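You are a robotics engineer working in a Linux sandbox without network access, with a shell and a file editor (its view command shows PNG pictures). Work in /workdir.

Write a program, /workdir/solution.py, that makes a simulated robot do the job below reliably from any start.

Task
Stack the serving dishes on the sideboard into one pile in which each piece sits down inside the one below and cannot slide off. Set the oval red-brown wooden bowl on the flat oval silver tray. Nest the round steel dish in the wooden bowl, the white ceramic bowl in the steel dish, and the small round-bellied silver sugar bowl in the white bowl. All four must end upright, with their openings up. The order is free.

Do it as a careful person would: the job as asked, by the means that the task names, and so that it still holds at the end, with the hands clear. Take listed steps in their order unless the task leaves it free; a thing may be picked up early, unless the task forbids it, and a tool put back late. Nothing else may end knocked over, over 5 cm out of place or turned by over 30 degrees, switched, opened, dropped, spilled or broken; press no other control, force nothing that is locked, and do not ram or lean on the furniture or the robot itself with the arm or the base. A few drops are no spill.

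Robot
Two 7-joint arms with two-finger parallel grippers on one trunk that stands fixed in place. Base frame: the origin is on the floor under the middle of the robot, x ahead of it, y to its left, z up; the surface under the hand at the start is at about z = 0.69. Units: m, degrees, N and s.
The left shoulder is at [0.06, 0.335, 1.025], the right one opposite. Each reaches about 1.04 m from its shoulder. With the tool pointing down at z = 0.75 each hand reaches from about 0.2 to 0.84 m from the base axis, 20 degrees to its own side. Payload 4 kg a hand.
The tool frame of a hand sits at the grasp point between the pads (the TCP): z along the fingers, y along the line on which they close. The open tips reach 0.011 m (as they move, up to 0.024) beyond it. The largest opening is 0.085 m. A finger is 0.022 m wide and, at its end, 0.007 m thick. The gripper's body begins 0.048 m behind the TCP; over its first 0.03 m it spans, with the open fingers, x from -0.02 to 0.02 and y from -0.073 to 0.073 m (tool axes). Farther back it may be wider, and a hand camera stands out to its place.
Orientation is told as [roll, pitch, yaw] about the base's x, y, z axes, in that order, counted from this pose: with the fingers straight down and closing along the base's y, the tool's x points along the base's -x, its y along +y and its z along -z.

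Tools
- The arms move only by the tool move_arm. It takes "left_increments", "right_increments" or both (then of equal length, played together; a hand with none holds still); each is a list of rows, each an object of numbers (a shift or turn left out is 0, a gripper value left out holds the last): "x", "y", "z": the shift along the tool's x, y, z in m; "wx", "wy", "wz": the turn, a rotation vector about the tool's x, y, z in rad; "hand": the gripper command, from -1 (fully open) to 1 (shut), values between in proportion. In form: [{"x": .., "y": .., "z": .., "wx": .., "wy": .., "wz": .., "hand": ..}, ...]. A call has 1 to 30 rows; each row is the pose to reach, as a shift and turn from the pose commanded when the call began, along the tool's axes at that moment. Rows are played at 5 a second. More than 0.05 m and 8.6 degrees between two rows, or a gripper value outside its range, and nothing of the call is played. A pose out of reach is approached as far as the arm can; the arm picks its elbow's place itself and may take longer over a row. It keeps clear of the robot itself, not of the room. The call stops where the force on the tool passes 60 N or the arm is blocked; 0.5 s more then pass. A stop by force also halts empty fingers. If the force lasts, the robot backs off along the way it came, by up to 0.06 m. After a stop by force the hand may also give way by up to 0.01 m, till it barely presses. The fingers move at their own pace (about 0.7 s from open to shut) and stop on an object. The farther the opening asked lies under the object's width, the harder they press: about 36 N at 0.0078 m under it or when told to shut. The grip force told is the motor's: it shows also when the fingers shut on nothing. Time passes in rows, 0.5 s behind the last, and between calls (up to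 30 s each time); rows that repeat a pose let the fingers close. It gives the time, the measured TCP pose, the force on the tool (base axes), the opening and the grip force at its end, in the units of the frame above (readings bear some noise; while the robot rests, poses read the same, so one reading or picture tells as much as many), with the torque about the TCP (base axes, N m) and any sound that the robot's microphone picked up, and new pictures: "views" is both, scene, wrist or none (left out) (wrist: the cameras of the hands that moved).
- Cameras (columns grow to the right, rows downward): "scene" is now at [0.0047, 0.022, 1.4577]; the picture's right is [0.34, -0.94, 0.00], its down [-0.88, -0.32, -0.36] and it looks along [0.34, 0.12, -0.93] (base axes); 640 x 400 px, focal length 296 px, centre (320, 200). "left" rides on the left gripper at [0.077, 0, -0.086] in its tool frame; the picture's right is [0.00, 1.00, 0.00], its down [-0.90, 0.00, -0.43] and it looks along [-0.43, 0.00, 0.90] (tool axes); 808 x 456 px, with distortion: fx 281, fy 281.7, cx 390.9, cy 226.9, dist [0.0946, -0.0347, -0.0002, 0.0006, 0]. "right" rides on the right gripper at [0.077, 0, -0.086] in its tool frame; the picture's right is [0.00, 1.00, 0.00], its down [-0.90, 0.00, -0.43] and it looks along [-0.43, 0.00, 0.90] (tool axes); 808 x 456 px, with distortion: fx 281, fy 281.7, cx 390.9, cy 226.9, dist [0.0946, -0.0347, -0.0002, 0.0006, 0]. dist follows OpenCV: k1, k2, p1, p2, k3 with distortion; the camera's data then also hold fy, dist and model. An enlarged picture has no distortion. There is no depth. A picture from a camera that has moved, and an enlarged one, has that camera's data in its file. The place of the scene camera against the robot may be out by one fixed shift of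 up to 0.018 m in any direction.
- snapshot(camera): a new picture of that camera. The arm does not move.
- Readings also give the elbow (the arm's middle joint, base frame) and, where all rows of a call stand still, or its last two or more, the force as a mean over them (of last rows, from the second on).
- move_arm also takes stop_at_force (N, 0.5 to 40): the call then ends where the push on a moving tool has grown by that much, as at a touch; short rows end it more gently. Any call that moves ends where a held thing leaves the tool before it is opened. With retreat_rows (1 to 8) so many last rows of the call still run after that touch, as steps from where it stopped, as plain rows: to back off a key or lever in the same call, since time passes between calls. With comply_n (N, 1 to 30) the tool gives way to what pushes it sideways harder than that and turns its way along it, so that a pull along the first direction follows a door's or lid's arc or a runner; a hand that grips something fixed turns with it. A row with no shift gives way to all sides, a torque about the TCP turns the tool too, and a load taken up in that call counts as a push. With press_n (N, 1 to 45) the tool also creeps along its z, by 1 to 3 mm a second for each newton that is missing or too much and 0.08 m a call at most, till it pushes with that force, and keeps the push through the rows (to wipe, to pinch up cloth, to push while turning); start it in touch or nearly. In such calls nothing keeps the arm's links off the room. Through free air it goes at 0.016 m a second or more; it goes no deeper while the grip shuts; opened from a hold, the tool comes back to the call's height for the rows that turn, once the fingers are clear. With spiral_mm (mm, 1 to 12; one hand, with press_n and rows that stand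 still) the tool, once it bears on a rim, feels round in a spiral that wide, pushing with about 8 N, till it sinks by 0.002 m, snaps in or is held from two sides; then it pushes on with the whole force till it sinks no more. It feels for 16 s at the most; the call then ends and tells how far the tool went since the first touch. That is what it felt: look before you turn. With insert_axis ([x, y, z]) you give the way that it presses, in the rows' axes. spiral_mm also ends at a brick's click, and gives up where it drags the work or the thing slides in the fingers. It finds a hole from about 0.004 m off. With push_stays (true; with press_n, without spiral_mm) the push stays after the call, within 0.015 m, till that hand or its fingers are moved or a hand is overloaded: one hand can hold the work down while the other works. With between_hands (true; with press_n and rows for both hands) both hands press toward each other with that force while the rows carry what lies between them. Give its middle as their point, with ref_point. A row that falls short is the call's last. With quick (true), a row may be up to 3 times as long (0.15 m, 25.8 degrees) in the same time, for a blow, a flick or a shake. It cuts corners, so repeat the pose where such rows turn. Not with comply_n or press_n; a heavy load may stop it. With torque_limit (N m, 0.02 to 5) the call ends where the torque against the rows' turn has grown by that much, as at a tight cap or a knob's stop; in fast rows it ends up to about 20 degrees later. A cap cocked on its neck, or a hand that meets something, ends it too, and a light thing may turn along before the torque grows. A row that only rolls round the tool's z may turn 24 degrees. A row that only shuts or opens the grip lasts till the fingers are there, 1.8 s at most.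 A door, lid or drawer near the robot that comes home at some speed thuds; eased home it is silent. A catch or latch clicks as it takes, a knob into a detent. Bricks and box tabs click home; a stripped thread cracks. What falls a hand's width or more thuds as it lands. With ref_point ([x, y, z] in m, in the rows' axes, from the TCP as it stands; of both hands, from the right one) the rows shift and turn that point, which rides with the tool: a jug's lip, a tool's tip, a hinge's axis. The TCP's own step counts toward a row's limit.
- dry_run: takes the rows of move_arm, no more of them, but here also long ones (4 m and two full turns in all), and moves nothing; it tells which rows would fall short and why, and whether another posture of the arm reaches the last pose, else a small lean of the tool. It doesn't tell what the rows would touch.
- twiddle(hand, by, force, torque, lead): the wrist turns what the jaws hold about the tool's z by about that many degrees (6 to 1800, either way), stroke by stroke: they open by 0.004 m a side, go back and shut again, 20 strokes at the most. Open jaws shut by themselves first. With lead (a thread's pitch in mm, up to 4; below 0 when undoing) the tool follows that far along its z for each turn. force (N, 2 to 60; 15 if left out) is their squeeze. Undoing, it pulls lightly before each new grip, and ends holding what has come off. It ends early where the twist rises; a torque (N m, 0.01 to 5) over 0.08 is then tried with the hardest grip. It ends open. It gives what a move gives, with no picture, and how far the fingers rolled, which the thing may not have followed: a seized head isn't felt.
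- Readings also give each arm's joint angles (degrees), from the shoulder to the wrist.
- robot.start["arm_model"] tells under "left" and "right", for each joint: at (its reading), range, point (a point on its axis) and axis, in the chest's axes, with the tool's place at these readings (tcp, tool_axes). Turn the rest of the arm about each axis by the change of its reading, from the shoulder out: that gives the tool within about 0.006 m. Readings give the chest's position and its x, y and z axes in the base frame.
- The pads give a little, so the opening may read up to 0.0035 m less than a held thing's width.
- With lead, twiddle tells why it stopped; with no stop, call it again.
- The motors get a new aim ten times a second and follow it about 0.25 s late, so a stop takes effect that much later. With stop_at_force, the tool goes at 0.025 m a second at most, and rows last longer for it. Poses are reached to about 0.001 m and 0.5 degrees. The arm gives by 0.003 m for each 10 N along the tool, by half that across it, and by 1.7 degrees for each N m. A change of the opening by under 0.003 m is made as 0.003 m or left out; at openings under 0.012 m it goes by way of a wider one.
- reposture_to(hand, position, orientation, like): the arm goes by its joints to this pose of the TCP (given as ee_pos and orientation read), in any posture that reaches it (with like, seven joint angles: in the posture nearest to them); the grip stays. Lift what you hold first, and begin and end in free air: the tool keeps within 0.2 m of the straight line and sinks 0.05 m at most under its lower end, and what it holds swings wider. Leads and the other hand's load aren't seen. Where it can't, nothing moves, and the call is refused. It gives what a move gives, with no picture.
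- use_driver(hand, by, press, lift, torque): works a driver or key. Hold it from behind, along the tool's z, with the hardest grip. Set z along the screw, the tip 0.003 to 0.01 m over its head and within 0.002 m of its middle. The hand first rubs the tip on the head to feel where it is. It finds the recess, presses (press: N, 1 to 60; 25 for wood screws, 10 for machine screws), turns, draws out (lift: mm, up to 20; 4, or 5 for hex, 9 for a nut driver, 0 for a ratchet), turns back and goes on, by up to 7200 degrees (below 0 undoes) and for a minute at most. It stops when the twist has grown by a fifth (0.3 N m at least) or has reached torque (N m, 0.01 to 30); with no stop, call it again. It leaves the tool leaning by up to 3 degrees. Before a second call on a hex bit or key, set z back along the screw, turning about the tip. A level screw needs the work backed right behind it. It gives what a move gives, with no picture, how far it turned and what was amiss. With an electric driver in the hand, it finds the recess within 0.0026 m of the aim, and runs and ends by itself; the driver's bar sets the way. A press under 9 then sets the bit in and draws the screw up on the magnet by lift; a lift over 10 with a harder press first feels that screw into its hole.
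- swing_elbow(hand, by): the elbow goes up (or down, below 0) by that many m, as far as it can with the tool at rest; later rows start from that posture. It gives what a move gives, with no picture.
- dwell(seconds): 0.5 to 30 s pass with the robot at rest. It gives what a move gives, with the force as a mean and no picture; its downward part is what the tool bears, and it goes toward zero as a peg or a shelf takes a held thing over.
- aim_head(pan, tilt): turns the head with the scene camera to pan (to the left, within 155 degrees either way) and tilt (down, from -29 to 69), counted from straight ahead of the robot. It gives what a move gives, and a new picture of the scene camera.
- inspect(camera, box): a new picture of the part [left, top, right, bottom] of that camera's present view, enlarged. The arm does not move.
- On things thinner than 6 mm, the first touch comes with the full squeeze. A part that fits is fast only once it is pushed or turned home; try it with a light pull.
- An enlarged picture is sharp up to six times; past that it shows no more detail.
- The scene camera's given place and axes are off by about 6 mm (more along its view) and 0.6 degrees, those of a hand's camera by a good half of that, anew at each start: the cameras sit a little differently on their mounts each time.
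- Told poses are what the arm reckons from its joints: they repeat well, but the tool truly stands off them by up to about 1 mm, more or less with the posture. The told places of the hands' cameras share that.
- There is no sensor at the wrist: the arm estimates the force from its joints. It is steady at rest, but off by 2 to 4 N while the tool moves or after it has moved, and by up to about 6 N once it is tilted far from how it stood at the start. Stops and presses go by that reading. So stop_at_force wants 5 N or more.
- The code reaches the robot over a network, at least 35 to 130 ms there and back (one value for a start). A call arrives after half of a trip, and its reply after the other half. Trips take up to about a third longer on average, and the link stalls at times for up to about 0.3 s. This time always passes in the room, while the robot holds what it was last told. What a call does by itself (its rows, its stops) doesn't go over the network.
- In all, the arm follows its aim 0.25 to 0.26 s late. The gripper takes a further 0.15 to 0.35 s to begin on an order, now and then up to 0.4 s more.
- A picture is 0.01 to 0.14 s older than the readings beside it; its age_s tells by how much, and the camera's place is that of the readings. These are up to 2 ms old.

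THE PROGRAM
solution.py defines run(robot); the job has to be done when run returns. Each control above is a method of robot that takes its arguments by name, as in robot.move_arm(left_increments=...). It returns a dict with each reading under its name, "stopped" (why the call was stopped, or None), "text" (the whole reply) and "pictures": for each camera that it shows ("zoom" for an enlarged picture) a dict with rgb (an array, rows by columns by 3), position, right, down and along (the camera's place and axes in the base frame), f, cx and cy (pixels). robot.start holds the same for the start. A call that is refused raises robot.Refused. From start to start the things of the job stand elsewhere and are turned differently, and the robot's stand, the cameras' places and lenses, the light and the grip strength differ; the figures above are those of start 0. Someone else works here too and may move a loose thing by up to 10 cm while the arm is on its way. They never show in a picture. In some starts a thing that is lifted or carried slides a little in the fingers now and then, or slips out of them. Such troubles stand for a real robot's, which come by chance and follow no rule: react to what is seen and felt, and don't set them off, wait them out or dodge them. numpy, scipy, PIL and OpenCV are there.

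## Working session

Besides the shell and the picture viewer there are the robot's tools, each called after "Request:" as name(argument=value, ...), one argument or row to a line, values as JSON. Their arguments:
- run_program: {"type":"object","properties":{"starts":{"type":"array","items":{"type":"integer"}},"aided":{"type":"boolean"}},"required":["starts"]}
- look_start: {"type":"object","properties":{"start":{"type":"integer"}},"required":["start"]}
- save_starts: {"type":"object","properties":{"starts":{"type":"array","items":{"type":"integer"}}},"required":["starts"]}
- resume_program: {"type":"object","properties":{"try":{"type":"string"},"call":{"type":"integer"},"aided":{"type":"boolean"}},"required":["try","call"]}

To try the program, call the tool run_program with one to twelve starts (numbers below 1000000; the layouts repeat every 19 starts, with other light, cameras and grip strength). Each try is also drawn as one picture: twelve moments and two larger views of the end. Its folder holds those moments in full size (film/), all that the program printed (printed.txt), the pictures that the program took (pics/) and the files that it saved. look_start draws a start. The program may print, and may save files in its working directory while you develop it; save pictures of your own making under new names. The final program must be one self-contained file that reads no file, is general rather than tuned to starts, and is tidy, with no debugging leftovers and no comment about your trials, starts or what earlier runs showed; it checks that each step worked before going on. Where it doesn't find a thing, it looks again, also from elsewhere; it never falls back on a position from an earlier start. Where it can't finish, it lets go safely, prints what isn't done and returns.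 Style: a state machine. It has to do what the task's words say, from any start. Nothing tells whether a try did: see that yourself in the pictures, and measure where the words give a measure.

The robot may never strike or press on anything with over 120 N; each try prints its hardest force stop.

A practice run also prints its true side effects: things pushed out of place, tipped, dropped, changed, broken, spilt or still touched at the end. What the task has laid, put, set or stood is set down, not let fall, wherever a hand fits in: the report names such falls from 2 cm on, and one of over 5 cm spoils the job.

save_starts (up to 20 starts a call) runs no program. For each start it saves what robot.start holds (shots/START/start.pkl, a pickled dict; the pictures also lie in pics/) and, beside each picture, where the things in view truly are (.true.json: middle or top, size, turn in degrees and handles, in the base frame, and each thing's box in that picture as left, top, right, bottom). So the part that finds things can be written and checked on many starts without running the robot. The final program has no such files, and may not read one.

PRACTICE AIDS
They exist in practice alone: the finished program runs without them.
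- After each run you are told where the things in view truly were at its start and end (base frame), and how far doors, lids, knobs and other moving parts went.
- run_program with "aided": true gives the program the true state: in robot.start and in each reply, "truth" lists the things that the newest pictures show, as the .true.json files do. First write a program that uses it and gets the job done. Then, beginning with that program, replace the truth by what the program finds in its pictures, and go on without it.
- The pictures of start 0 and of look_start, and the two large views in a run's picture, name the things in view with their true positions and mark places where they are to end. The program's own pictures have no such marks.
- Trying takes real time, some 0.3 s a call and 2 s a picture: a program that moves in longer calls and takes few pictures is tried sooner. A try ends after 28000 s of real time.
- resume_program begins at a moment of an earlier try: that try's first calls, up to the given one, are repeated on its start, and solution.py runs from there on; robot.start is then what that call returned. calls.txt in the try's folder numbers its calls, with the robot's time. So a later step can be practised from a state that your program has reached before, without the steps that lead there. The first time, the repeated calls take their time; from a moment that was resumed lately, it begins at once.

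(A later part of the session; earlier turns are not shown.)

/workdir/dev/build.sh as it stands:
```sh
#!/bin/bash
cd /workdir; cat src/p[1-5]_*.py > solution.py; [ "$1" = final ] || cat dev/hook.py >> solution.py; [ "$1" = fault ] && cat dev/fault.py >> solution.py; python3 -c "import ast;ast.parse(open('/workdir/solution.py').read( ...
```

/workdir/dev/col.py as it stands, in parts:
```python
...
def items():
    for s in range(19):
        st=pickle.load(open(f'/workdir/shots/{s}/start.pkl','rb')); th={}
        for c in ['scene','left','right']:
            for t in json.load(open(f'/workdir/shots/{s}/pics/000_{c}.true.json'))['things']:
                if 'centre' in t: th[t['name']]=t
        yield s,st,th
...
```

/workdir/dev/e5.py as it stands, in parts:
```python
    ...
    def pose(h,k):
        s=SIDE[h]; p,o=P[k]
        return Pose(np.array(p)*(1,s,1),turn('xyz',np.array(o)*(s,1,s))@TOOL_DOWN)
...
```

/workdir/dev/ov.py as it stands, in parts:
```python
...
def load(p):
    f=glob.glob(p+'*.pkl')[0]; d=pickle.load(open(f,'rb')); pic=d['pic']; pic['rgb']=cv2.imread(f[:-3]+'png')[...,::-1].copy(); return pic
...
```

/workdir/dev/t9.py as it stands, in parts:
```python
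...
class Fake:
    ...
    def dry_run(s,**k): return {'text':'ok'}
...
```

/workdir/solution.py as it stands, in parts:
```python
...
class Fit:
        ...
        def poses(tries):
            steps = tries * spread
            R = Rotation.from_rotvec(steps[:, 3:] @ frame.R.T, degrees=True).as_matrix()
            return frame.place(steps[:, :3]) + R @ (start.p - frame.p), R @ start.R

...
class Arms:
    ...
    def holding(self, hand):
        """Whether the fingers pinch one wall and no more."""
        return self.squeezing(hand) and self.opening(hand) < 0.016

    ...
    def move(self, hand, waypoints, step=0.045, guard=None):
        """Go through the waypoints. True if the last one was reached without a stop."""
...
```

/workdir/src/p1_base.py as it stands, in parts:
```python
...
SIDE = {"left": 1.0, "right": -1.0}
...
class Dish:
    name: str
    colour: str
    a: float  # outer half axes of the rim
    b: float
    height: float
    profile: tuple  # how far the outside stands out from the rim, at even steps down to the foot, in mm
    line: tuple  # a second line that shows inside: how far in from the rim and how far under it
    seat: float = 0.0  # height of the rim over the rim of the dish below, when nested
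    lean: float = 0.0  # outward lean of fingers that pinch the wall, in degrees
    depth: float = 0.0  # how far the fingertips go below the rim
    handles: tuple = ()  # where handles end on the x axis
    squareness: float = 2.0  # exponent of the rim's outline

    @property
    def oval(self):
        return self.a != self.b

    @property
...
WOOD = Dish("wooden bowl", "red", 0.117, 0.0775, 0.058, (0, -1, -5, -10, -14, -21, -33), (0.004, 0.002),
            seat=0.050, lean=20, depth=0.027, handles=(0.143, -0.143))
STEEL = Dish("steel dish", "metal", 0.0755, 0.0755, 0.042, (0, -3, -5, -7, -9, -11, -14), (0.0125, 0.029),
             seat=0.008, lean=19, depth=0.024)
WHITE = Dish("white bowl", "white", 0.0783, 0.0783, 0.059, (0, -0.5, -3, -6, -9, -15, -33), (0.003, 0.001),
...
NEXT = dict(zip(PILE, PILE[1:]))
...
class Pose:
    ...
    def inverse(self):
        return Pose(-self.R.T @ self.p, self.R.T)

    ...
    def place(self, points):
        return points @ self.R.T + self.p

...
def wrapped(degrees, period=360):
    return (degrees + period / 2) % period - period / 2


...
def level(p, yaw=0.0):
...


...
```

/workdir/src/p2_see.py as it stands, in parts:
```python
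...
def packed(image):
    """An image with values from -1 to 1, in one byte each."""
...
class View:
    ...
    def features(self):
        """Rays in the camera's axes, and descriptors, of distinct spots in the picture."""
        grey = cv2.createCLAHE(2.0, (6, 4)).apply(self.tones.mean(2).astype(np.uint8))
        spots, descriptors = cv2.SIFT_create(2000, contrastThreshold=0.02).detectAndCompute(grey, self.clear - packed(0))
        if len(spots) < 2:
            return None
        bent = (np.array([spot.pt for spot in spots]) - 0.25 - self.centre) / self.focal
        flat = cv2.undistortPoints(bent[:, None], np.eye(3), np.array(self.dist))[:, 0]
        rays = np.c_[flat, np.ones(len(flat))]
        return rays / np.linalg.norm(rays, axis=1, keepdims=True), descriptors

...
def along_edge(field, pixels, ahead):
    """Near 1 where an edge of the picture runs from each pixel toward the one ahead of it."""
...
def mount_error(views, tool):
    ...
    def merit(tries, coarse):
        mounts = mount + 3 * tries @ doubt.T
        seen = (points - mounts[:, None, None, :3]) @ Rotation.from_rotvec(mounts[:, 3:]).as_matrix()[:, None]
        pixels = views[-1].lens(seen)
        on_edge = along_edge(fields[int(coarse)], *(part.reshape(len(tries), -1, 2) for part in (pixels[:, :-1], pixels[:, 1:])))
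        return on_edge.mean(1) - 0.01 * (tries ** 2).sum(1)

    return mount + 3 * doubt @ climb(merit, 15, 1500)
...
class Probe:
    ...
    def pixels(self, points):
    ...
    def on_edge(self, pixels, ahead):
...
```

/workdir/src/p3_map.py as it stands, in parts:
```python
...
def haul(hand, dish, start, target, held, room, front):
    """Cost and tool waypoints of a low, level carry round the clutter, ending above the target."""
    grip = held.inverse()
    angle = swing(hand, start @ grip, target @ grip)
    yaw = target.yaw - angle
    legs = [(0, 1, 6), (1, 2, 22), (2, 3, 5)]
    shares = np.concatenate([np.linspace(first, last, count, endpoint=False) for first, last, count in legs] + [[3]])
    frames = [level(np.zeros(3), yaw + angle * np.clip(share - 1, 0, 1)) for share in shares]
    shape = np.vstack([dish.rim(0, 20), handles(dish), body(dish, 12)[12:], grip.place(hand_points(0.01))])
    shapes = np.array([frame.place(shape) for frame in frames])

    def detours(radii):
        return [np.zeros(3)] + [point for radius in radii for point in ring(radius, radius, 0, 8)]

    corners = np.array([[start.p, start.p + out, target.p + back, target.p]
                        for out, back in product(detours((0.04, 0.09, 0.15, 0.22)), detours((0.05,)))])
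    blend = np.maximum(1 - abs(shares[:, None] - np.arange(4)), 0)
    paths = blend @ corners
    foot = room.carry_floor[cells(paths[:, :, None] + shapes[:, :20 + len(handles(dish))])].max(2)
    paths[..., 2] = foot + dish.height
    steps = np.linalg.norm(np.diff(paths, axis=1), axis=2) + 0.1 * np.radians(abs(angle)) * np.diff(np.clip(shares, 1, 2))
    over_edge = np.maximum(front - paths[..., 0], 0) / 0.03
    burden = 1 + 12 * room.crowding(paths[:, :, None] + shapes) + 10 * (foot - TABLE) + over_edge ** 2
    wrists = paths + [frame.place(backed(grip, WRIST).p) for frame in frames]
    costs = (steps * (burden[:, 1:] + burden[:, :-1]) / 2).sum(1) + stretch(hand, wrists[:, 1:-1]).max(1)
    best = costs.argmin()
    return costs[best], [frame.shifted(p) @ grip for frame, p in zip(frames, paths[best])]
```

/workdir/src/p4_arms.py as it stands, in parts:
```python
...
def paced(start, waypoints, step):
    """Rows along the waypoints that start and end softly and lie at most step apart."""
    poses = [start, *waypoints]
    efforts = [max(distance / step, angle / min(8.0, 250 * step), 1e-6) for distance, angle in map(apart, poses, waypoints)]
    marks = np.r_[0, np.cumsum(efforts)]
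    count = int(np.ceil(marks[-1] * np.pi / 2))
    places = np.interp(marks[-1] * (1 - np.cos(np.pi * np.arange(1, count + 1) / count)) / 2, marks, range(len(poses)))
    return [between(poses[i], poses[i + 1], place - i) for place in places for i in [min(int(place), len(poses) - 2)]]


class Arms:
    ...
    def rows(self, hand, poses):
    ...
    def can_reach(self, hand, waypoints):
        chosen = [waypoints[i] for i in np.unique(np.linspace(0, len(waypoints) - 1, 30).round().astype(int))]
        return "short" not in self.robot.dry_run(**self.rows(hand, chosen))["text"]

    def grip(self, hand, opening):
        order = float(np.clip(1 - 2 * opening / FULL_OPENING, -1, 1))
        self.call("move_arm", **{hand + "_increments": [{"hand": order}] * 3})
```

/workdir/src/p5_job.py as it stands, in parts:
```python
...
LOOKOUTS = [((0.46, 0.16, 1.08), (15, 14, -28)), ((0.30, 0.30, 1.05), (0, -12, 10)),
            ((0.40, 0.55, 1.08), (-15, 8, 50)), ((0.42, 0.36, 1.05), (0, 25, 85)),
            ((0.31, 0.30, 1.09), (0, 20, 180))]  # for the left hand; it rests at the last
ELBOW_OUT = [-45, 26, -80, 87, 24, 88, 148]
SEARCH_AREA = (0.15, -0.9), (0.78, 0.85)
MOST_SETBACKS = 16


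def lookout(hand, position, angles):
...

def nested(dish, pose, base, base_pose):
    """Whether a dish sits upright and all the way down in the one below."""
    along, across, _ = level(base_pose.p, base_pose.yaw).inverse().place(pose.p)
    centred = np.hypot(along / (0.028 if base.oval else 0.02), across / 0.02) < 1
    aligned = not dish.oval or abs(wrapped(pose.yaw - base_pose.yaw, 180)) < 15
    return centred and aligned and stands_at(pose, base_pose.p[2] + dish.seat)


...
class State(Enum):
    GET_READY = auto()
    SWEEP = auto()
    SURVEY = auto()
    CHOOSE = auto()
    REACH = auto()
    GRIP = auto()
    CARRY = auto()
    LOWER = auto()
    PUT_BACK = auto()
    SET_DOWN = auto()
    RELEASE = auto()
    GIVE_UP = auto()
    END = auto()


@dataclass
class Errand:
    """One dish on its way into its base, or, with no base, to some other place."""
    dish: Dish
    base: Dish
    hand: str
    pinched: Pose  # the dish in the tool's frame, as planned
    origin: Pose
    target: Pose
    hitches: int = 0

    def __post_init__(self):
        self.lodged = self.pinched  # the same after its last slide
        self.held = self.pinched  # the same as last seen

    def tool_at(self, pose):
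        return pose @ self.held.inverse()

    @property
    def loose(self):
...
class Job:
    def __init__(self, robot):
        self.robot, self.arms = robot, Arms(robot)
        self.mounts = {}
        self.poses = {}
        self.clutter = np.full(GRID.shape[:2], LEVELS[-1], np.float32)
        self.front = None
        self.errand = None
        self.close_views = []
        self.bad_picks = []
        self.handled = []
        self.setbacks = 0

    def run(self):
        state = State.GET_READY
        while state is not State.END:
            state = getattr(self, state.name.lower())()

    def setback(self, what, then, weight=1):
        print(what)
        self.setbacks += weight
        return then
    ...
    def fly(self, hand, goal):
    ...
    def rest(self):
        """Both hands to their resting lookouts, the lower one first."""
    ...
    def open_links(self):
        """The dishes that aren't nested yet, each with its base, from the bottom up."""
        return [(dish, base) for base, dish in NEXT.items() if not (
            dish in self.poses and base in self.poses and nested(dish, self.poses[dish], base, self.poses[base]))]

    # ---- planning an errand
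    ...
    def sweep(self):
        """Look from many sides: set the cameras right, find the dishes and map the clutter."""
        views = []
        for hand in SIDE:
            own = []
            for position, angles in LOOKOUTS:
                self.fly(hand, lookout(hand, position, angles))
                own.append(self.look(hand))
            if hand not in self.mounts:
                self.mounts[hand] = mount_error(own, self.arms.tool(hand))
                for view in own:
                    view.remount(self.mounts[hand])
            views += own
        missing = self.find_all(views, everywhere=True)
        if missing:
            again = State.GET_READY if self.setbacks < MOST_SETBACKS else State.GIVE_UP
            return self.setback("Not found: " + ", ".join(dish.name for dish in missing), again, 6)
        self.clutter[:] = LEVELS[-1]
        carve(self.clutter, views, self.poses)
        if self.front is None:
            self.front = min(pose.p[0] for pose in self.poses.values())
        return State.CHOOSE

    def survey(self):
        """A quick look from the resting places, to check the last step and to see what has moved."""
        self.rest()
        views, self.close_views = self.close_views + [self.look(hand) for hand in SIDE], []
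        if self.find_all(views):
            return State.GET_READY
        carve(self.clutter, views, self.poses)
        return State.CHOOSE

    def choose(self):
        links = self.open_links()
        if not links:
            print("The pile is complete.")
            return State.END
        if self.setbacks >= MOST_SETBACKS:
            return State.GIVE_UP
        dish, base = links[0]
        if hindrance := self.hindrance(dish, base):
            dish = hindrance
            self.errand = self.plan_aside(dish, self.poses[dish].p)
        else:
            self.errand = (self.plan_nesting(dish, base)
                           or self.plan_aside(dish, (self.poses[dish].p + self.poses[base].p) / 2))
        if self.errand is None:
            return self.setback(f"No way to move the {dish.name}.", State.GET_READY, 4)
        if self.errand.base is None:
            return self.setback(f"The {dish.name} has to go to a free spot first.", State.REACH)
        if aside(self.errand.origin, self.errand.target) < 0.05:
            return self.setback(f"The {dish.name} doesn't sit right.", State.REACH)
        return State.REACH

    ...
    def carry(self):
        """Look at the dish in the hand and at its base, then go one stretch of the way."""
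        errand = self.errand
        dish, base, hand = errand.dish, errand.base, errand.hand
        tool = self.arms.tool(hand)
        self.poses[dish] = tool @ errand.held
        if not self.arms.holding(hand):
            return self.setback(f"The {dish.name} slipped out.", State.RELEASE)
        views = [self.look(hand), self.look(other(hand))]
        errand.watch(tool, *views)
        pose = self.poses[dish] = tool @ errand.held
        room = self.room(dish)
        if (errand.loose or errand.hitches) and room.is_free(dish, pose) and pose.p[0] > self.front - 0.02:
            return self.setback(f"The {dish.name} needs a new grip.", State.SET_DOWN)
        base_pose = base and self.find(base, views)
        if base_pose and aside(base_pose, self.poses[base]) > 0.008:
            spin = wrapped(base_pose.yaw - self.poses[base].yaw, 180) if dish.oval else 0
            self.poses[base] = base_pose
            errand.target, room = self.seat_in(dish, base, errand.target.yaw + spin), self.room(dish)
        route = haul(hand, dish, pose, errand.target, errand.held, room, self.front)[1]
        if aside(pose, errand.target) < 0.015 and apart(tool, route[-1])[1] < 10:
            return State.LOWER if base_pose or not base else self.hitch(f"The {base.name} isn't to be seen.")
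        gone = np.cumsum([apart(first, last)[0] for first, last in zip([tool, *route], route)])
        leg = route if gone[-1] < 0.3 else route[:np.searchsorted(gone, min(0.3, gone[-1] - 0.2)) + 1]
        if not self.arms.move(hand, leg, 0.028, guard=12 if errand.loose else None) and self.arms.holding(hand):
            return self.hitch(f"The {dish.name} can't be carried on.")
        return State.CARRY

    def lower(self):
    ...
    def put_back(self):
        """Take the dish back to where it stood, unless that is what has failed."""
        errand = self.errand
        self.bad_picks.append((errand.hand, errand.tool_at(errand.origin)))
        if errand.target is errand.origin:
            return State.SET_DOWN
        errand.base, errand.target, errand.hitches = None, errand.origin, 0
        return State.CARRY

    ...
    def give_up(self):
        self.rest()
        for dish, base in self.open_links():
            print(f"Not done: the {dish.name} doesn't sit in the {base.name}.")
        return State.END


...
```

```bash
cd /workdir; for r in 026_start50 027_start45; do echo == $r; cat runs/$r/trace.txt | sed 's/| steel  e.*//' | cut -c1-230; done
```

```text
== 026_start50
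  5 397s GET_READY seeded 5
 25 431s SWEEP  sugar 0.45/3.9 0.50/4.0 0.36/4.8 0.42/4.0 0.41/3.9 T0.63/6.4 T1.14/4.7 T0.55/6.3 T0.68/2.7 T0.76/2.0 T0.85/1.2 e-2,-1,0 t58/60 y-59 | white 1.47/5.6 e-1,-1,-4 t0/2 
 29 474s CHOOSE >>> The white bowl has to go to a free spot first. | left white->None side 79->75 yaw 169->165
 34 483s REACH  1.54/0.9 e0,-2,-4 t0/2 | 1.45/0.8 e-1,-3,-4 t0/2
 36 486s GRIP   w0.0048 Fz-4
 39 489s CARRY  HELD 1.41/1.5 e-1,-1,-2 t1/1 lean-12 pitch-0 deep27
 42 493s CARRY  HELD 1.48,1.64,1.20,1.11/1.5 e-1,0,0 t1/1 lean-14 pitch-0 deep31
 44 493s CARRY  HELD 1.68,1.65,1.54,1.21/1.4 e-1,1,1 t0/1 lean-14 pitch-0 deep31
 45 498s LOWER  w0.0048 Fz3
 59 527s SURVEY sugar 0.88/2.5 0.58/3.0 0.53/3.0 0.47/1.7 0.54/2.7 T0.78/2.8 T0.76/2.8 T0.74/2.4 T0.88/2.5 T0.74/3.2 T0.69/2.6 e-2,-1,0 t58/60 y-59 | white 1.66/3.9 e0,1,0 | steel 1.50/2.6 e-1,-1,0 t0/1 | wood c0.74 c0.62 e-1,-3,1
 62 548s CHOOSE >>> The steel dish has to go to a free spot first. | right steel->None side -83->-75 yaw -173->-165
 66 557s REACH  1.40/0.9 e-2,3,0 t0/1 | !!@66  row 11 (right hand): the force on the tool changed by as much as | >>> The fingers met something at the steel dish.
 77 578s SURVEY sugar 0.86/3.4 0.51/4.0 0.48/4.0 0.41/3.7 0.41/3.2 T0.73/3.2 T0.68/4.0 T0.73/2.9 T0.62/4.0 T0.61/3.1 T0.64/3.9 e-2,-1,0 t58/60 y-59 | white 1.64/2.8 e-1,0,0 | steel 1.54/3.6 e0,1,0 | wood c0.94 c0.89 e0,-3,1 t0/1 y
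 80 600s CHOOSE >>> The steel dish has to go to a free spot first. | left steel->None side -98->135 yaw 172->45
 85 610s REACH  1.52/0.9 e0,1,0 | 1.41/0.8 e0,3,0
 87 613s GRIP   **MOVED@86 wooden bowl [0.325, 0.181, 0.722]->[0.322, 0.172, 0.722] yaw 76.0->75.0 tilt 0 | **MOVED@86 silver tray [0.335, 0.168, 0.695]->[0.33, 0.158, 0.696] yaw 92.0->89.0 tilt 0 | w0.0029 Fz-2
 90 618s CARRY  HELD 1.15/0.9 e0,2,0 t1/1 lean-19 pitch1 deep21
 93 624s CARRY  HELD 1.13,1.15,1.07,0.93/1.3 e2,1,0 t1/1 lean-21 pitch0 deep23
 95 624s CARRY  HELD 1.44,1.46,1.46,1.33/1.5 e-1,0,1 lean-21 pitch-0 deep21
 96 630s LOWER  w0.0029 Fz4
110 659s SURVEY sugar 0.97/2.0 0.53/2.0 0.48/2.0 0.46/3.0 0.65/2.3 T0.75/1.8 T0.77/3.0 T0.78/3.0 T1.10/2.2 T0.87/1.8 T0.83/1.5 e-2,-1,4 t56/60 y-60 | white 1.61/3.1 e-1,1,0 | steel 1.57/3.6 e0,0,0 | wood 1.31/2.6 e0,-1,0 y-0 | tra
143 696s CHOOSE dry:right(row 8: the arm would meet the other arm; short  | dry:right(row 9: the arm would meet the robot's body; sho | dry:right(row 9: the arm would meet the other arm; short  | >>> The sugar bowl has to go to a 
147 709s REACH  1.73/0.9 e-2,-1,5 t58/60 y-58
149 712s GRIP   w0.0108 Fz-3
152 720s CARRY  HELD 0.60/1.1 e-2,-3,5 t55/57 y-52 lean18 pitch-23 deep19
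155 726s CARRY  HELD 0.50,0.65,0.59,0.57/1.1 e0,-2,-1 t5/3 y-36 lean18 pitch-28 deep18
158 730s CARRY  HELD 0.78,0.70,0.69,0.54/0.9 e-2,-1,0 t2/2 y-35 lean17 pitch-27 deep19
160 730s CARRY  HELD 0.95,0.73,0.86,0.80/0.5 e-3,0,0 t0/1 y-35 lean17 pitch-26 deep19
161 733s LOWER  w0.0108 Fz-0
175 765s SURVEY sugar 1.56/2.1 e1,2,-1 y-2 | white 1.54/3.7 e0,0,0 | steel 1.70/2.2 e-1,1,0 | wood 1.24/3.7 e-1,-2,0 y-1 | tray c0.93 c0.85 e-3,4,1
178 774s CHOOSE >>> The wooden bowl doesn't sit right. | right wood->tray side -154->-136 yaw -85->-67
183 785s REACH  1.46/0.6 e0,-4,0 y1 | 1.71/0.6 e2,-1,0 y-1
185 788s GRIP   w0.0056 Fz-3
188 792s CARRY  HELD 1.47/1.2 e2,-2,0 t1/1 y-2 lean-20 pitch1 deep25 | tray 1.09/0.5 1.07/0.5 0.76/1.0 0.72/0.7 e-2,4,0
190 792s CARRY  HELD 1.52,1.55,1.58,1.57/1.3 e1,0,0 t1/1 y-1 lean-21 pitch-1 deep24 | tray 1.33/0.7 e-3,-1,0
191 799s LOWER  w0.0056 Fz0
196 806s RELEASE **MOVED@192 silver tray [0.329, 0.158, 0.695]->[0.32, 0.152, 0.696] yaw 89.0->84.0 tilt 0
203 822s SURVEY sugar 1.30/2.0 e1,2,-1 y1 | white 1.67/3.1 e0,0,0 | steel 1.68/2.4 e-1,1,0 | wood 1.38/3.7 e1,0,0 y1 | tray c1.10 c0.68 e0,2,0
206 830s CHOOSE right steel->wood side -75->-86 yaw -165->-176
211 840s REACH  1.34/0.9 e-1,1,0 | 1.25/0.8 e-4,2,0
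213 843s GRIP   w0.0032 Fz-5
216 848s CARRY  HELD 1.30/1.5 e-2,2,1 t2/2 lean-20 pitch0 deep23 | wood c0.32 1.41/1.0 e3,0,0 y-0
219 852s CARRY  HELD 1.27,1.30,1.26,0.95/1.5 e-3,1,0 t1/0 lean-20 pitch-1 deep23 | wood 1.34/1.6 e0,-3,0 y6
221 852s CARRY  HELD 1.53,1.55,1.54,1.45/1.5 e-1,2,0 t1/1 lean-20 pitch0 deep23 | wood 1.13/0.9 e1,0,0 y1
222 858s LOWER  w0.0032 Fz-1
236 884s SURVEY sugar 1.72/1.6 e0,0,-1 y1 | white 1.63/2.8 e-1,0,0 | steel 1.42/3.8 e1,0,0 t0/3 | wood c0.99 c0.95 e2,1,0 y2 | tray c0.90 c0.95 e2,1,0
239 894s CHOOSE right white->steel side 165->-176 yaw -105->-86
244 904s REACH  1.75/0.9 e0,1,0 | 1.57/0.8 e0,0,0
246 907s GRIP   w0.0040 Fz-4
249 912s CARRY  HELD 1.75/1.4 e1,0,0 t1/0 lean-13 pitch1 deep25 | steel 1.48/1.0 e0,-2,0 t0/3
251 912s CARRY  HELD 1.73,1.74,1.70,1.50/1.4 e0,1,1 lean-14 pitch1 deep25 | steel 1.29/0.9 e0,2,0 t0/3
252 917s LOWER  !!@252  row 15 (right hand): the force on the tool changed by as much as | w0.0040 Fz-2
265 942s SURVEY sugar 1.27/1.8 e1,3,-1 y1 | white 1.36/3.7 e1,-2,-5 
268 951s CHOOSE right sugar->white side 171->169 yaw -99->-101
273 960s REACH  1.85/0.9 e-1,0,-1 y1 | 1.46/0.8 e-1,2,-1 y1
275 964s GRIP   w0.0100 Fz-3
278 969s CARRY  HELD 0.83/1.0 e1,0,1 t1/0 y-3 lean16 pitch-0 deep22 | white 1.57/1.0 e0,-4,-5
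281 972s CARRY  HELD 0.99,0.96,0.89,0.95/1.0 e0,1,1 t3/3 y-3 lean14 pitch-1 deep20 | white 1.58/1.0 e0,-4,-5
284 976s CARRY  HELD 1.15,1.18,1.18,1.00/1.1 e1,0,1 t1/0 y-4 lean13 pitch0 deep20 | white 1.44/1.3 e1,-4,-5
286 976s CARRY  HELD 1.09,1.08,1.06,0.96/1.1 e1,0,1 t0/1 y-3 lean13 pitch1 deep21 | white 1.38/1.4 e2,1,-5
287 983s LOWER  !!@287  row 24 (right hand): the force on the tool changed by as much as | w0.0096 Fz-1
300 1008s SURVEY sugar 1.63/3.9 e2,0,-3 y-3 | white c1.08 c1.05 e1,-2,-4 
300 1008s CHOOSE >>> The pile is complete.
== 027_start45
  6 1418s GET_READY seeded 5
 26 1451s SWEEP  sugar 0.48/5.0 0.39/5.9 0.35/4.4 0.33/7.0 0.31/4.0 T1.76/5.0 T0.63/5.7 T0.52/6.0 T0.67/5.4 T0.47/5.5 T0.46/4.4 e3,3,-1 t27/29 y-17 | white 1.36/5.4 e0,2,-5 t0/1 
 30 1489s CHOOSE left sugar->white side 133->124 yaw 37->34
 35 1502s REACH  2.12/0.9 e2,2,0 t27/29 y-17 | 1.82/0.8 e2,1,-2 t27/29 y-16
 37 1505s GRIP   w0.0096 Fz-1
 40 1509s CARRY  HELD 0.79/1.1 e3,0,3 t28/27 y-19 lean16 pitch-1 deep22 | white 1.28/1.1 e2,5,-5 t0/1
 43 1514s CARRY  HELD 0.92,0.92,0.89,0.81/1.1 e2,0,2 t2/2 y-19 lean14 pitch0 deep21 | white 1.33/1.3 e1,7,-5 t0/1
 45 1514s CARRY  HELD 1.11,1.15,0.92,0.96/1.1 e2,0,2 t1/1 y-19 lean15 pitch-1 deep22 | white 1.37/1.5 e2,4,-5 t0/1
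 46 1520s LOWER  !!@46  row 23 (left hand): the force on the tool changed by as much as  | w0.0096 Fz1
 58 1544s SURVEY sugar 1.46/3.6 e2,4,-4 y-1 | white c1.07 c1.05 e0,2,-5 
 58 1544s CHOOSE >>> The pile is complete.
```

```bash
cd /workdir && cut -c1-250 runs/019_start50/trace.txt | head -40; ls -la --time-style=full-iso runs/02[1-7]*/trace.txt | awk '{print $7,$9}'
```

```text
 24  59s SWEEP  sugar 1.20/4.4 0.59/6.9 1.20/4.4 e0,0,-1 y1 | white 1.63/4.1 0.79/4.5 1.64/4.1 e0,1,0 | steel 1.66/4.5 0.67/2.0 0.63/4.3 e0,2,0 | wood 1.35/6.2 0.70/6.3 0.63/6.3 e1,1,0 y2 | tray 1.43/6.4 0.73/5.5 0.76/4.2 e-1,1,0
 28  97s CHOOSE right wood->tray side 160->174 yaw -110->-96
 33 107s REACH  1.61/0.7 e0,3,0 y1 | 1.35/0.6 e1,-1,0 y1
 35 110s GRIP   w0.0048 Fz-4
 38 113s CARRY  HELD 1.46/1.1 e2,1,0 t0/1 y1 lean-20 pitch0 deep26 | tray 1.63/1.0 e0,0,0
 41 117s CARRY  HELD 1.44,1.46,1.40,1.36/1.1 e1,-1,0 t1/1 y0 lean-20 pitch1 deep27 | tray 1.40/1.3 e0,5,0
 43 117s CARRY  HELD 1.43,1.48,1.47,1.43/1.2 e-1,2,2 t1/2 y1 lean-21 pitch0 deep25 | tray 1.39/0.6 e0,0,0
 44 121s LOWER  !!@44  row 10 (right hand): the force on the tool changed by as much as | w0.0048 Fz-2
 49 128s RELEASE **MOVED@45 silver tray [0.322, 0.167, 0.695]->[0.329, 0.168, 0.702] yaw 85.0->90.0 tilt 4 | **MOVED@46 silver tray [0.329, 0.168, 0.702]->[0.336, 0.168, 0.695] yaw 90.0->93.0 tilt 0
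 57 146s SURVEY sugar 1.27/2.0 e-2,1,-1 y1 | white 1.20/1.0 e-1,1,0 | steel 1.45/1.4 e0,1,0 | wood 1.39/3.5 e-1,1,-1 t0/1 y1 | tray c1.07 c0.60 e3,3,1
 60 154s CHOOSE right steel->wood side 15->-102 yaw -75->-192
 65 164s REACH  1.64/0.9 e0,1,0 | 1.53/0.8 e-1,0,0
 67 167s GRIP   w0.0044 Fz-4
 70 172s CARRY  HELD 1.38/1.1 e-1,1,-1 t1/2 lean-20 pitch0 deep21 | wood c0.36 1.37/1.0 e0,3,-1 t0/1 y0
 73 176s CARRY  HELD 1.06,1.53,1.53,1.44/1.4 e-1,2,-1 t9/9 lean-23 pitch8 deep15 | wood 1.23/1.1 e1,3,-1 t0/1 y0
 76 180s CARRY  HELD 1.39,1.42,1.42,1.29/1.4 e-1,1,0 lean-24 pitch8 deep15 | wood 1.25/1.4 e1,4,-1 t0/1 y0
 78 180s CARRY  HELD 1.51,1.55,1.55,1.55/1.5 e0,2,0 t0/1 lean-24 pitch8 deep15 | wood 1.08/0.9 1.12/0.9 0.72/0.9 0.64/0.6 e-1,1,-1 t0/1 y1
 79 187s LOWER  w0.0040 Fz-0
 93 214s SURVEY sugar 1.00/3.0 1.01/3.0 0.89/3.0 0.75/3.0 0.41/2.6 e-1,1,-1 y1 | white 1.38/1.0 e0,0,0 | steel 1.44/3.9 e0,0,-1 t0/2 | wood c0.96 c0.96 e-1,1,-1 t0/1 y1 | tray c1.03 c1.01 e3,3,1
 96 225s CHOOSE right white->steel side 120->-117 yaw -150->-27
101 235s REACH  1.73/0.9 e-1,1,0 | 1.61/0.8 e0,0,0
103 238s GRIP   w0.0036 Fz-4
106 243s CARRY  HELD 1.27/0.8 e-3,-3,0 t1/0 lean-14 pitch-1 deep24 | steel 1.59/1.0 e0,0,-1 t0/2
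109 248s CARRY  HELD 1.55,1.69,1.54,1.50/1.4 e1,0,-1 t1/1 lean-14 pitch0 deep24 | steel 1.58/1.0 e0,0,-1 t0/2
112 254s CARRY  HELD 1.69,1.67,1.66,1.39/1.3 e0,0,0 t0/1 lean-14 pitch1 deep24 | steel  e109,-230,-1 t0/2
115 258s CARRY  HELD 1.73,1.64,1.63,1.62/1.5 e0,1,0 t1/1 lean-14 pitch0 deep24 | steel 0.22/0.8 0.71/0.7 0.57/0.7 0.63/1.2 1.59/1.0 e0,0,-1 t0/2
118 262s CARRY  HELD 1.74,1.75,1.74,1.48/1.5 e-1,1,0 lean-14 pitch0 deep25 | steel 1.49/1.3 e0,0,-1 t0/2
120 262s CARRY  HELD 1.76,1.72,1.71,1.51/1.5 e0,1,1 lean-14 pitch0 deep25 | steel 1.44/0.8 e0,1,-1 t0/2
121 268s LOWER  !!@121  row 16 (right hand): the force on the tool changed by as much as | w0.0036 Fz-1
134 293s SURVEY sugar 1.05/2.3 1.03/2.3 1.03/2.3 0.40/3.3 0.39/2.8 e0,1,-1 y1 | white 1.48/3.6 e0,0,-4 t0/2 | steel  e-1,-1,-1 t0/5 | wood c0.76 c0.74 e-1,1,-1 t0/1 y1 | tray c0.96 c0.97 e3,3,1
137 303s CHOOSE left sugar->white side 174->168 yaw 84->78
142 313s REACH  1.42/0.9 e1,0,-1 y1 | 0.28/0.7 e-38,31,-1 y2 | **MOVED@141 silver sugar bowl [0.339, 0.494, 0.729]->[0.384, 0.456, 0.729] yaw -67.0->-68.0 tilt 0 | >>> The sugar bowl isn't between the fingers.
152 332s SURVEY sugar -0.18/2.4 1.15/2.9 1.15/2.9 0.51/2.4 0.57/2.5 e1,-1,-1 y2 | white 1.45/2.8 e-2,1,-4 t0/2 | steel  e-1,-1,-1 t0/5 | wood c0.71 c0.61 e-1,1,-1 t0/1 y1 | tray c0.97 c0.99 e3,3,1
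155 342s CHOOSE left sugar->white side 174->168 yaw 84->78
160 352s REACH  1.41/0.9 e1,-1,-1 y2 | 1.26/0.7 e1,-1,-1 y2
162 356s GRIP   w0.0096 Fz-1
165 358s CARRY  HELD 0.90/1.1 e2,-1,1 t1/0 y3 lean16 pitch-1 deep22 | white 1.38/1.0 e-2,12,-4 t0/2 | !!@165  row 7 (left hand): the held thing left the tool; the commanded p
165 358s CARRY  >>> The sugar bowl slipped out.
176 378s SURVEY sugar -0.19/3.0 0.51/3.3 0.45/3.5 0.45/3.3 0.62/2.4 NONE | white 1.43/2.8 e-1,1,-4 t0/2 | steel  e-1,-1,-1 t0/5 | wood c0.75 c0.67 e-1,1,-1 t0/1 y1 | tray c0.85 c0.80 e3,3,1
201 434s SWEEP  sugar -0.15/4.9 0.56/4.7 0.46/6.6 0.58/2.0 0.43/3.5 NONE | white 1.46/5.7 e-1,-1,-4 t0/2 | steel  e-1,-1,-1 t0/5 | wood c0.72 c0.72 e-1,1,-1 t0/1 y1 | tray c0.81 c0.84 e3,3,1 | >>> Not found: sugar bowl
17:29:02.004595154 runs/021_start40/trace.txt
17:50:32.472649584 runs/022_start40/trace.txt
18:51:20.104803435 runs/023_start41/trace.txt
19:02:15.740831089 runs/024_start41/trace.txt
19:22:14.108881634 runs/025_start43/trace.txt
20:11:39.889006726 runs/026_start50/trace.txt
21:00:38.957130691 runs/027_start45/trace.txt
```

```bash
cd /workdir && cat dev/calls.py; python3 - <<'E'
import pickle
log=pickle.load(open('/workdir/runs/019_start50/log.pkl','rb'))
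for i in range(41,50):
    n,kw,rep=log[i]; T={t['name']:t for t in rep.get('truth') or []}
    print(i,n,len(kw.get('right_increments',[])),rep.get('right_ee_pos'),rep.get('right_wrist_force'),rep.get('right_grip_width'),[(T[k]['centre'],T[k]['yaw'],T[k]['tilt']) for k in ('wooden bowl','silver tray') if k in T])
log=pickle.load(open('/workdir/runs/026_start50/log.pkl','rb'))
for i in range(188,197):
    n,kw,rep=log[i]; T={t['name']:t for t in rep.get('truth') or []}
    print(i,n,len(kw.get('right_increments',[])),rep.get('right_ee_pos'),rep.get('right_wrist_force'),rep.get('right_grip_width'),[(T[k]['centre'],T[k]['yaw'],T[k]['tilt']) for k in ('wooden bowl','silver tray') if k in T])
E
grep -h "MOVED.*tray" runs/01[3789]*/trace.txt | grep RELEASE | cut -c1-200
```

```text
import pickle,sys,numpy as np
log=pickle.load(open(f'/workdir/runs/{sys.argv[1]}/log.pkl','rb')); a,b=int(sys.argv[2]),int(sys.argv[3]); name=sys.argv[4] if len(sys.argv)>4 else None
for i in range(a,min(b+1,len(log))):
    n,kw,rep=log[i]; h=next((k.split('_')[0] for k in kw if k.endswith('increments')),None)
    s=f'{i} {n} {h or kw.get("camera") or ""}'
    if n=='move_arm': s+=' %d rows t%.1f pos%s ori%s F%s w%.4f gf%s %s'%(len(kw[h+'_increments']),rep['t'],np.round(rep[h+'_ee_pos'],3).tolist(),np.round(rep[h+'_orientation']).tolist(),rep[h+'_wrist_force'],rep[h+'_grip_width'],rep[h+'_grip_force'],(rep['stopped'] or '')[:60])+(' SOUND '+str(rep['sound']) if rep.get('sound') else '')
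    for t in rep.get('truth') or []:
        if name and t['name']==name and 'centre' in t: s+=' | %s yaw %s tilt %s'%(t['centre'],t.get('yaw'),t.get('tilt'))
    print(s)
 48 124s RELEASE **MOVED@45 silver tray [0.322, 0.167, 0.695]->[0.304, 0.164, 0.696] yaw 85.0->75.0 tilt 0
 49 128s RELEASE **MOVED@45 silver tray [0.322, 0.167, 0.695]->[0.329, 0.168, 0.702] yaw 85.0->90.0 tilt 4 | **MOVED@46 silver tray [0.329, 0.168, 0.702]->[0.336, 0.168, 0.695] yaw 90.0->93.0 tilt 0Traceback (most recent call last):
  File "<stdin>", line 5, in <module>
KeyError: 'centre'
```

```bash
cd /workdir && python3 dev/calls.py 019_start50 42 47 'wooden bowl'; python3 dev/calls.py 019_start50 42 47 'silver tray' | sed 's/.*|//';  python3 dev/calls.py 026_start50 189 194 'wooden bowl'; python3 dev/calls.py 026_start50 189 194 'silver tray'| sed 's/.*|//'; grep -l "RELEASE.*MOVED.*tray" runs/0*/trace.txt; python3 - <<'E'
import pickle,glob,numpy as np
for f in sorted(glob.glob('/workdir/data/01[2389]*')):
    D=pickle.load(open(f,'rb')); t=D[-1]['truth']; w,y=t['wooden bowl'],t['silver tray']; y0=D[9]['truth']['silver tray']
    a=np.radians(y['yaw']); d=np.subtract(w['centre'],y['centre'])*1000
    print(f[14:-4],'along %.0f across %.0f dz %.0f dyaw %.0f tilt %s'%(d[0]*np.cos(a)+d[1]*np.sin(a),-d[0]*np.sin(a)+d[1]*np.cos(a),d[2],(w['yaw']-y['yaw']+90)%180-90,w['tilt']),'tray moved %.0f'%(np.linalg.norm(np.subtract(y['centre'],y0['centre']))*1000),'tilts',[t[k]['tilt'] for k in ('steel parts dish','water bowl','silver sugar bowl')])
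E
```

```text
42 snapshot right | [0.322, 0.168, 0.744] yaw 84.0 tilt 2
43 snapshot left | [0.322, 0.168, 0.744] yaw 84.0 tilt 2
44 move_arm right 10 rows t121.2 pos[0.245, 0.175, 0.751] ori[21.0, 0.0, -96.0] F[-1.2, -0.8, -1.8] w0.0048 gf31.1 stopped in row 10 (right hand): the force on the tool change | [0.322, 0.167, 0.724] yaw 83.0 tilt 3
45 move_arm right 3 rows t122.5 pos[0.246, 0.175, 0.751] ori[21.0, -0.0, -96.0] F[-1.2, 0.9, -0.5] w0.0064 gf3.7  | [0.321, 0.181, 0.729] yaw 84.0 tilt 5
46 move_arm right 3 rows t123.9 pos[0.246, 0.175, 0.751] ori[21.0, 0.0, -96.0] F[-1.0, 0.3, -0.4] w0.0220 gf0.0  | [0.325, 0.178, 0.723] yaw 77.0 tilt 1
47 move_arm right 9 rows t127.9 pos[0.217, 0.178, 0.825] ori[21.0, 0.0, -96.0] F[0.6, -0.7, -1.7] w0.0220 gf0.0  | [0.325, 0.178, 0.723] yaw 77.0 tilt 1
 [0.322, 0.167, 0.696] yaw 85.0 tilt 0
 [0.322, 0.167, 0.696] yaw 85.0 tilt 0
 [0.322, 0.167, 0.695] yaw 85.0 tilt 0
 [0.329, 0.168, 0.702] yaw 90.0 tilt 4
 [0.336, 0.168, 0.695] yaw 93.0 tilt 0
 [0.336, 0.168, 0.695] yaw 93.0 tilt 0
189 snapshot right | [0.325, 0.164, 0.789] yaw 94.0 tilt 0
190 snapshot left | [0.325, 0.163, 0.788] yaw 94.0 tilt 1
191 move_arm right 24 rows t798.9 pos[0.265, 0.103, 0.748] ori[21.0, 0.0, -68.0] F[-1.3, -2.1, 0.2] w0.0056 gf31.1  | [0.325, 0.164, 0.723] yaw 94.0 tilt 1
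192 move_arm right 3 rows t800.3 pos[0.265, 0.103, 0.747] ori[21.0, -0.0, -68.0] F[-0.8, 1.1, -0.6] w0.0108 gf0.1  | [0.324, 0.16, 0.722] yaw 93.0 tilt 0
193 move_arm right 3 rows t801.9 pos[0.265, 0.103, 0.747] ori[21.0, -0.0, -68.0] F[-0.8, 1.1, -0.6] w0.0220 gf0.0  | [0.324, 0.16, 0.722] yaw 93.0 tilt 0
194 move_arm right 9 rows t805.9 pos[0.238, 0.092, 0.822] ori[21.0, -0.0, -68.0] F[-1.0, -2.2, -0.7] w0.0220 gf0.0  | [0.324, 0.16, 0.722] yaw 93.0 tilt 0
 [0.329, 0.158, 0.696] yaw 89.0 tilt 0
 [0.329, 0.158, 0.696] yaw 89.0 tilt 0
 [0.329, 0.158, 0.695] yaw 89.0 tilt 0
 [0.32, 0.152, 0.696] yaw 84.0 tilt 0
 [0.32, 0.151, 0.696] yaw 84.0 tilt 0
 [0.32, 0.151, 0.696] yaw 84.0 tilt 0
runs/013_start31/trace.txt
runs/019_start50/trace.txt
runs/026_start50/trace.txt
012_start22 along 2 across 0 dz 27 dyaw 0 tilt 0 tray moved 0 tilts [1, 1, 1]
012_start23 along -5 across -3 dz 27 dyaw 6 tilt 0 tray moved 0 tilts [1, 0, 0]
012_start24 along 14 across -1 dz 27 dyaw 5 tilt 0 tray moved 0 tilts [1, 1, 1]
012_start25 along 0 across -1 dz 27 dyaw -2 tilt 0 tray moved 0 tilts [5, 2, 2]
012_start27 along 1 across 2 dz 27 dyaw 1 tilt 0 tray moved 0 tilts [4, 3, 3]
012_start28 along 1 across -1 dz 27 dyaw 1 tilt 0 tray moved 0 tilts [2, 0, 0]
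013_start29 along -2 across 3 dz 27 dyaw 5 tilt 0 tray moved 0 tilts [2, 2, 2]
013_start30 along -3 across -1 dz 27 dyaw 1 tilt 0 tray moved 0 tilts [3, 2, 2]
013_start31 along 1 across -8 dz 27 dyaw -5 tilt 0 tray moved 20 tilts [4, 4, 4]
013_start32 along -4 across 3 dz 27 dyaw 7 tilt 0 tray moved 0 tilts [2, 2, 2]
013_start33 along -0 across 1 dz 27 dyaw -2 tilt 0 tray moved 0 tilts [1, 1, 1]
013_start34 along 3 across -4 dz 27 dyaw -1 tilt 0 tray moved 0 tilts [2, 0, 0]
013_start35 along 2 across -1 dz 27 dyaw -2 tilt 0 tray moved 0 tilts [0, 0, 0]
013_start36 along -1 across 3 dz 27 dyaw 1 tilt 0 tray moved 0 tilts [2, 1, 1]
013_start38 along 0 across -1 dz 27 dyaw -1 tilt 0 tray moved 0 tilts [1, 1, 1]
018_start39 along -0 across 3 dz 27 dyaw 3 tilt 0 tray moved 0 tilts [0, 0, 0]
018_start41 along -0 across 1 dz 27 dyaw -2 tilt 0 tray moved 0 tilts [0, 1, 1]
018_start42 along -4 across 3 dz 27 dyaw 5 tilt 0 tray moved 0 tilts [3, 0, 0]
018_start43 along 5 across 3 dz 27 dyaw -2 tilt 0 tray moved 0 tilts [5, 3, 3]
018_start44 along -2 across 3 dz 27 dyaw 2 tilt 0 tray moved 0 tilts [2, 1, 1]
018_start45 along -3 across 3 dz 27 dyaw 4 tilt 0 tray moved 0 tilts [1, 0, 0]
018_start46 along 1 across 2 dz 27 dyaw 1 tilt 0 tray moved 0 tilts [1, 1, 1]
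018_start48 along -1 across 1 dz 27 dyaw 2 tilt 0 tray moved 0 tilts [2, 1, 1]
019_start31 along 0 across -2 dz 27 dyaw -5 tilt 0 tray moved 3 tilts [3, 1, 1]
019_start42 along -3 across 3 dz 27 dyaw 3 tilt 0 tray moved 0 tilts [1, 1, 1]
019_start50 along 11 across 10 dz 28 dyaw -16 tilt 1 tray moved 14 tilts [5, 2, 60]
019_start51 along -3 across -1 dz 27 dyaw 0 tilt 0 tray moved 0 tilts [1, 0, 0]
019_start52 along -2 across -0 dz 27 dyaw 1 tilt 0 tray moved 0 tilts [4, 1, 1]
019_start53 along -2 across -0 dz 27 dyaw 1 tilt 0 tray moved 0 tilts [1, 1, 1]
019_start54 along 1 across 1 dz 27 dyaw -5 tilt 0 tray moved 0 tilts [1, 1, 1]
019_start55 along -0 across 1 dz 27 dyaw 0 tilt 0 tray moved 0 tilts [2, 2, 2]
```

```bash
cd /workdir && cp -r src src_027 && python3 - <<'E'
s=open('src/p1_base.py').read()
s=s.replace('''    seat: float = 0.0  # height of the rim over the rim of the dish below, when nested
''','''    seat: float = 0.0  # height of the rim over the rim of the dish below, when nested
    play: tuple = (0.02, 0.02)  # how far off the middle of that dish it may sit, along and across
''')
s=s.replace("seat=0.050, lean=20,","seat=0.050, play=(0.028, 0.013), lean=20,").replace("seat=0.008, lean=19,","seat=0.008, play=(0.028, 0.02), lean=19,")
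open('src/p1_base.py','w').write(s)

s=open('src/p5_job.py').read()
s=s.replace('''def nested(dish, pose, base, base_pose):
    """Whether a dish sits upright and all the way down in the one below."""
    along, across, _ = level(base_pose.p, base_pose.yaw).inverse().place(pose.p)
    centred = np.hypot(along / (0.028 if base.oval else 0.02), across / 0.02) < 1
    aligned = not dish.oval or abs(wrapped(pose.yaw - base_pose.yaw, 180)) < 15
''','''def nested(dish, pose, base_pose, leeway):
    """Whether a dish sits upright and all the way down in the one below."""
    offset = level(base_pose.p, base_pose.yaw).inverse().place(pose.p)[:2]
    centred = np.linalg.norm(offset / dish.play) < leeway
    aligned = not dish.oval or abs(wrapped(pose.yaw - base_pose.yaw, 180)) < 13 * leeway
''')
s=s.replace('''        return [(dish, base) for base, dish in NEXT.items() if not (
            dish in self.poses and base in self.poses and nested(dish, self.poses[dish], base, self.poses[base]))]
''','''        links, leeway = [], 1.0
        for base, dish in reversed(NEXT.items()):
            if {dish, base} <= self.poses.keys() and nested(dish, self.poses[dish], self.poses[base], leeway):
                leeway = 1.5  # what lies under this one is harder to see
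            else:
                links.insert(0, (dish, base))
        return links
''')
s=s.replace("MOST_SETBACKS = 16\n","MOST_SETBACKS, MOST_GRIPS, MOST_LEGS = 20, 20, 10\n")
s=s.replace('''    hitches: int = 0

''','''    legs: int = 0
    hitches: int = 0

''')
s=s.replace("if self.setbacks >= MOST_SETBACKS:\n            return State.GIVE_UP","if self.setbacks >= MOST_SETBACKS or len(self.handled) >= MOST_GRIPS:\n            return State.GIVE_UP")
s=s.replace('''        if not self.arms.move(hand, leg, 0.028, guard=12 if errand.loose else None) and self.arms.holding(hand):
            return''','''        arrived = self.arms.move(hand, leg, 0.028, guard=12 if errand.loose else None)
        errand.legs += 1
        if (not arrived or errand.legs > MOST_LEGS) and self.arms.holding(hand):
            return''')
s=s.replace("errand.base, errand.target, errand.hitches = None, errand.origin, 0","errand.base, errand.target = None, errand.origin\n        errand.legs = errand.hitches = 0")
s=s.replace('''        while state is not State.END:
            state = getattr(self, state.name.lower())()
''','''        while state is not State.END:
            try:
                state = getattr(self, state.name.lower())()
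            except self.robot.Refused as refusal:
                state = self.setback(f"The robot refused: {refusal}", WAY_OUT.get(state, State.GIVE_UP))
''')
s=s.replace('''    END = auto()

''','''    END = auto()


# Where to go from a state in which the robot refuses a call; from all others, to GIVE_UP
WAY_OUT = {State.REACH: State.RELEASE, State.GRIP: State.RELEASE, State.CARRY: State.SET_DOWN,
           State.LOWER: State.SET_DOWN, State.SET_DOWN: State.RELEASE, State.GIVE_UP: State.END}

''')
s=s.replace('''        self.rest()
        for dish, base in self.open_links():
            print(f"Not done: the {dish.name} doesn't sit in the {base.name}.")
''','''        for dish, base in self.open_links():
            print(f"Not done: the {dish.name} doesn't sit in the {base.name}.")
        self.rest()
''')
s=s.replace('''        views = []
        for hand in SIDE:
            own = []
            for position, angles in LOOKOUTS:
                self.fly(hand, lookout(hand, position, angles))
''','''        views, shift = [], SWEEP_SHIFTS[self.vain_sweeps % len(SWEEP_SHIFTS)]
        for hand in SIDE:
            own = []
            for position, angles in LOOKOUTS:
                self.fly(hand, lookout(hand, np.add(position, shift), angles))
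''')
s=s.replace('''        if missing:
            again =''','''        if missing:
            self.vain_sweeps += 1
            again =''')
s=s.replace("        self.setbacks = 0\n","        self.setbacks = 0\n        self.vain_sweeps = 0\n")
s=s.replace("ELBOW_OUT =","SWEEP_SHIFTS = [(0, 0, 0), (0.04, 0.08, 0), (-0.02, 0.05, 0.04)]  # to look from elsewhere after a sweep in vain\nELBOW_OUT =")
open('src/p5_job.py','w').write(s)
E
dev/build.sh final; awk 'length>120{print FILENAME":"FNR": "length}' src/*.py; python3 - <<'E'
import ast,re,collections
src=open('/workdir/solution.py').read(); t=ast.parse(src)
names=[n.name for n in ast.walk(t) if isinstance(n,(ast.FunctionDef,ast.ClassDef))]+[x.id for n in t.body if isinstance(n,ast.Assign) for g in n.targets for x in ast.walk(g) if isinstance(x,ast.Name)]+[a.name for n in t.body if isinstance(n,(ast.Import,ast.ImportFrom)) for a in n.names]
print([n for n in names if len(re.findall(r'\b'+n+r'\b',src))<2])
E
```

```text
1287 solution.py
src/p2_see.py:105: 121
src/p2_see.py:192: 129
src/p3_map.py:175: 122
src/p4_arms.py:8: 124
['__matmul__', '__post_init__', 'get_ready', 'survey', 'choose', 'put_back', 'set_down', 'release', 'give_up', 'numpy']
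```

```bash
cd /workdir && python3 - <<'E'
def sub(f,a,b):
    s=open(f).read(); assert a in s,a; open(f,'w').write(s.replace(a,b))
sub('src/p2_see.py','''        spots, descriptors = cv2.SIFT_create(2000, contrastThreshold=0.02).detectAndCompute(grey, self.clear - packed(0))
''','''        finder = cv2.SIFT_create(2000, contrastThreshold=0.02)
        spots, descriptors = finder.detectAndCompute(grey, self.clear - packed(0))
''')
sub('src/p2_see.py','''        on_edge = along_edge(fields[int(coarse)], *(part.reshape(len(tries), -1, 2) for part in (pixels[:, :-1], pixels[:, 1:])))
        return on_edge.mean(1) - 0.01 * (tries ** 2).sum(1)
''','''        here, ahead = (part.reshape(len(tries), -1, 2) for part in (pixels[:, :-1], pixels[:, 1:]))
        return along_edge(fields[int(coarse)], here, ahead).mean(1) - 0.01 * (tries ** 2).sum(1)
''')
sub('src/p3_map.py','''    steps = np.linalg.norm(np.diff(paths, axis=1), axis=2) + 0.1 * np.radians(abs(angle)) * np.diff(np.clip(shares, 1, 2))
''','''    turning = 0.1 * np.radians(abs(angle)) * np.diff(np.clip(shares, 1, 2))
    steps = np.linalg.norm(np.diff(paths, axis=1), axis=2) + turning
''')
sub('src/p4_arms.py','''    efforts = [max(distance / step, angle / min(8.0, 250 * step), 1e-6) for distance, angle in map(apart, poses, waypoints)]
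''','''    most_angle = min(8.0, 250 * step)
    efforts = [max(distance / step, angle / most_angle, 1e-6) for distance, angle in map(apart, poses, waypoints)]
''')
sub('src/p4_arms.py','''        return "short" not in self.robot.dry_run(**self.rows(hand, chosen))["text"]
''','''        try:
            return "short" not in self.robot.dry_run(**self.rows(hand, chosen))["text"]
        except self.robot.Refused:
            return False
''')
E
dev/build.sh
```

```text
1385 solution.py
```

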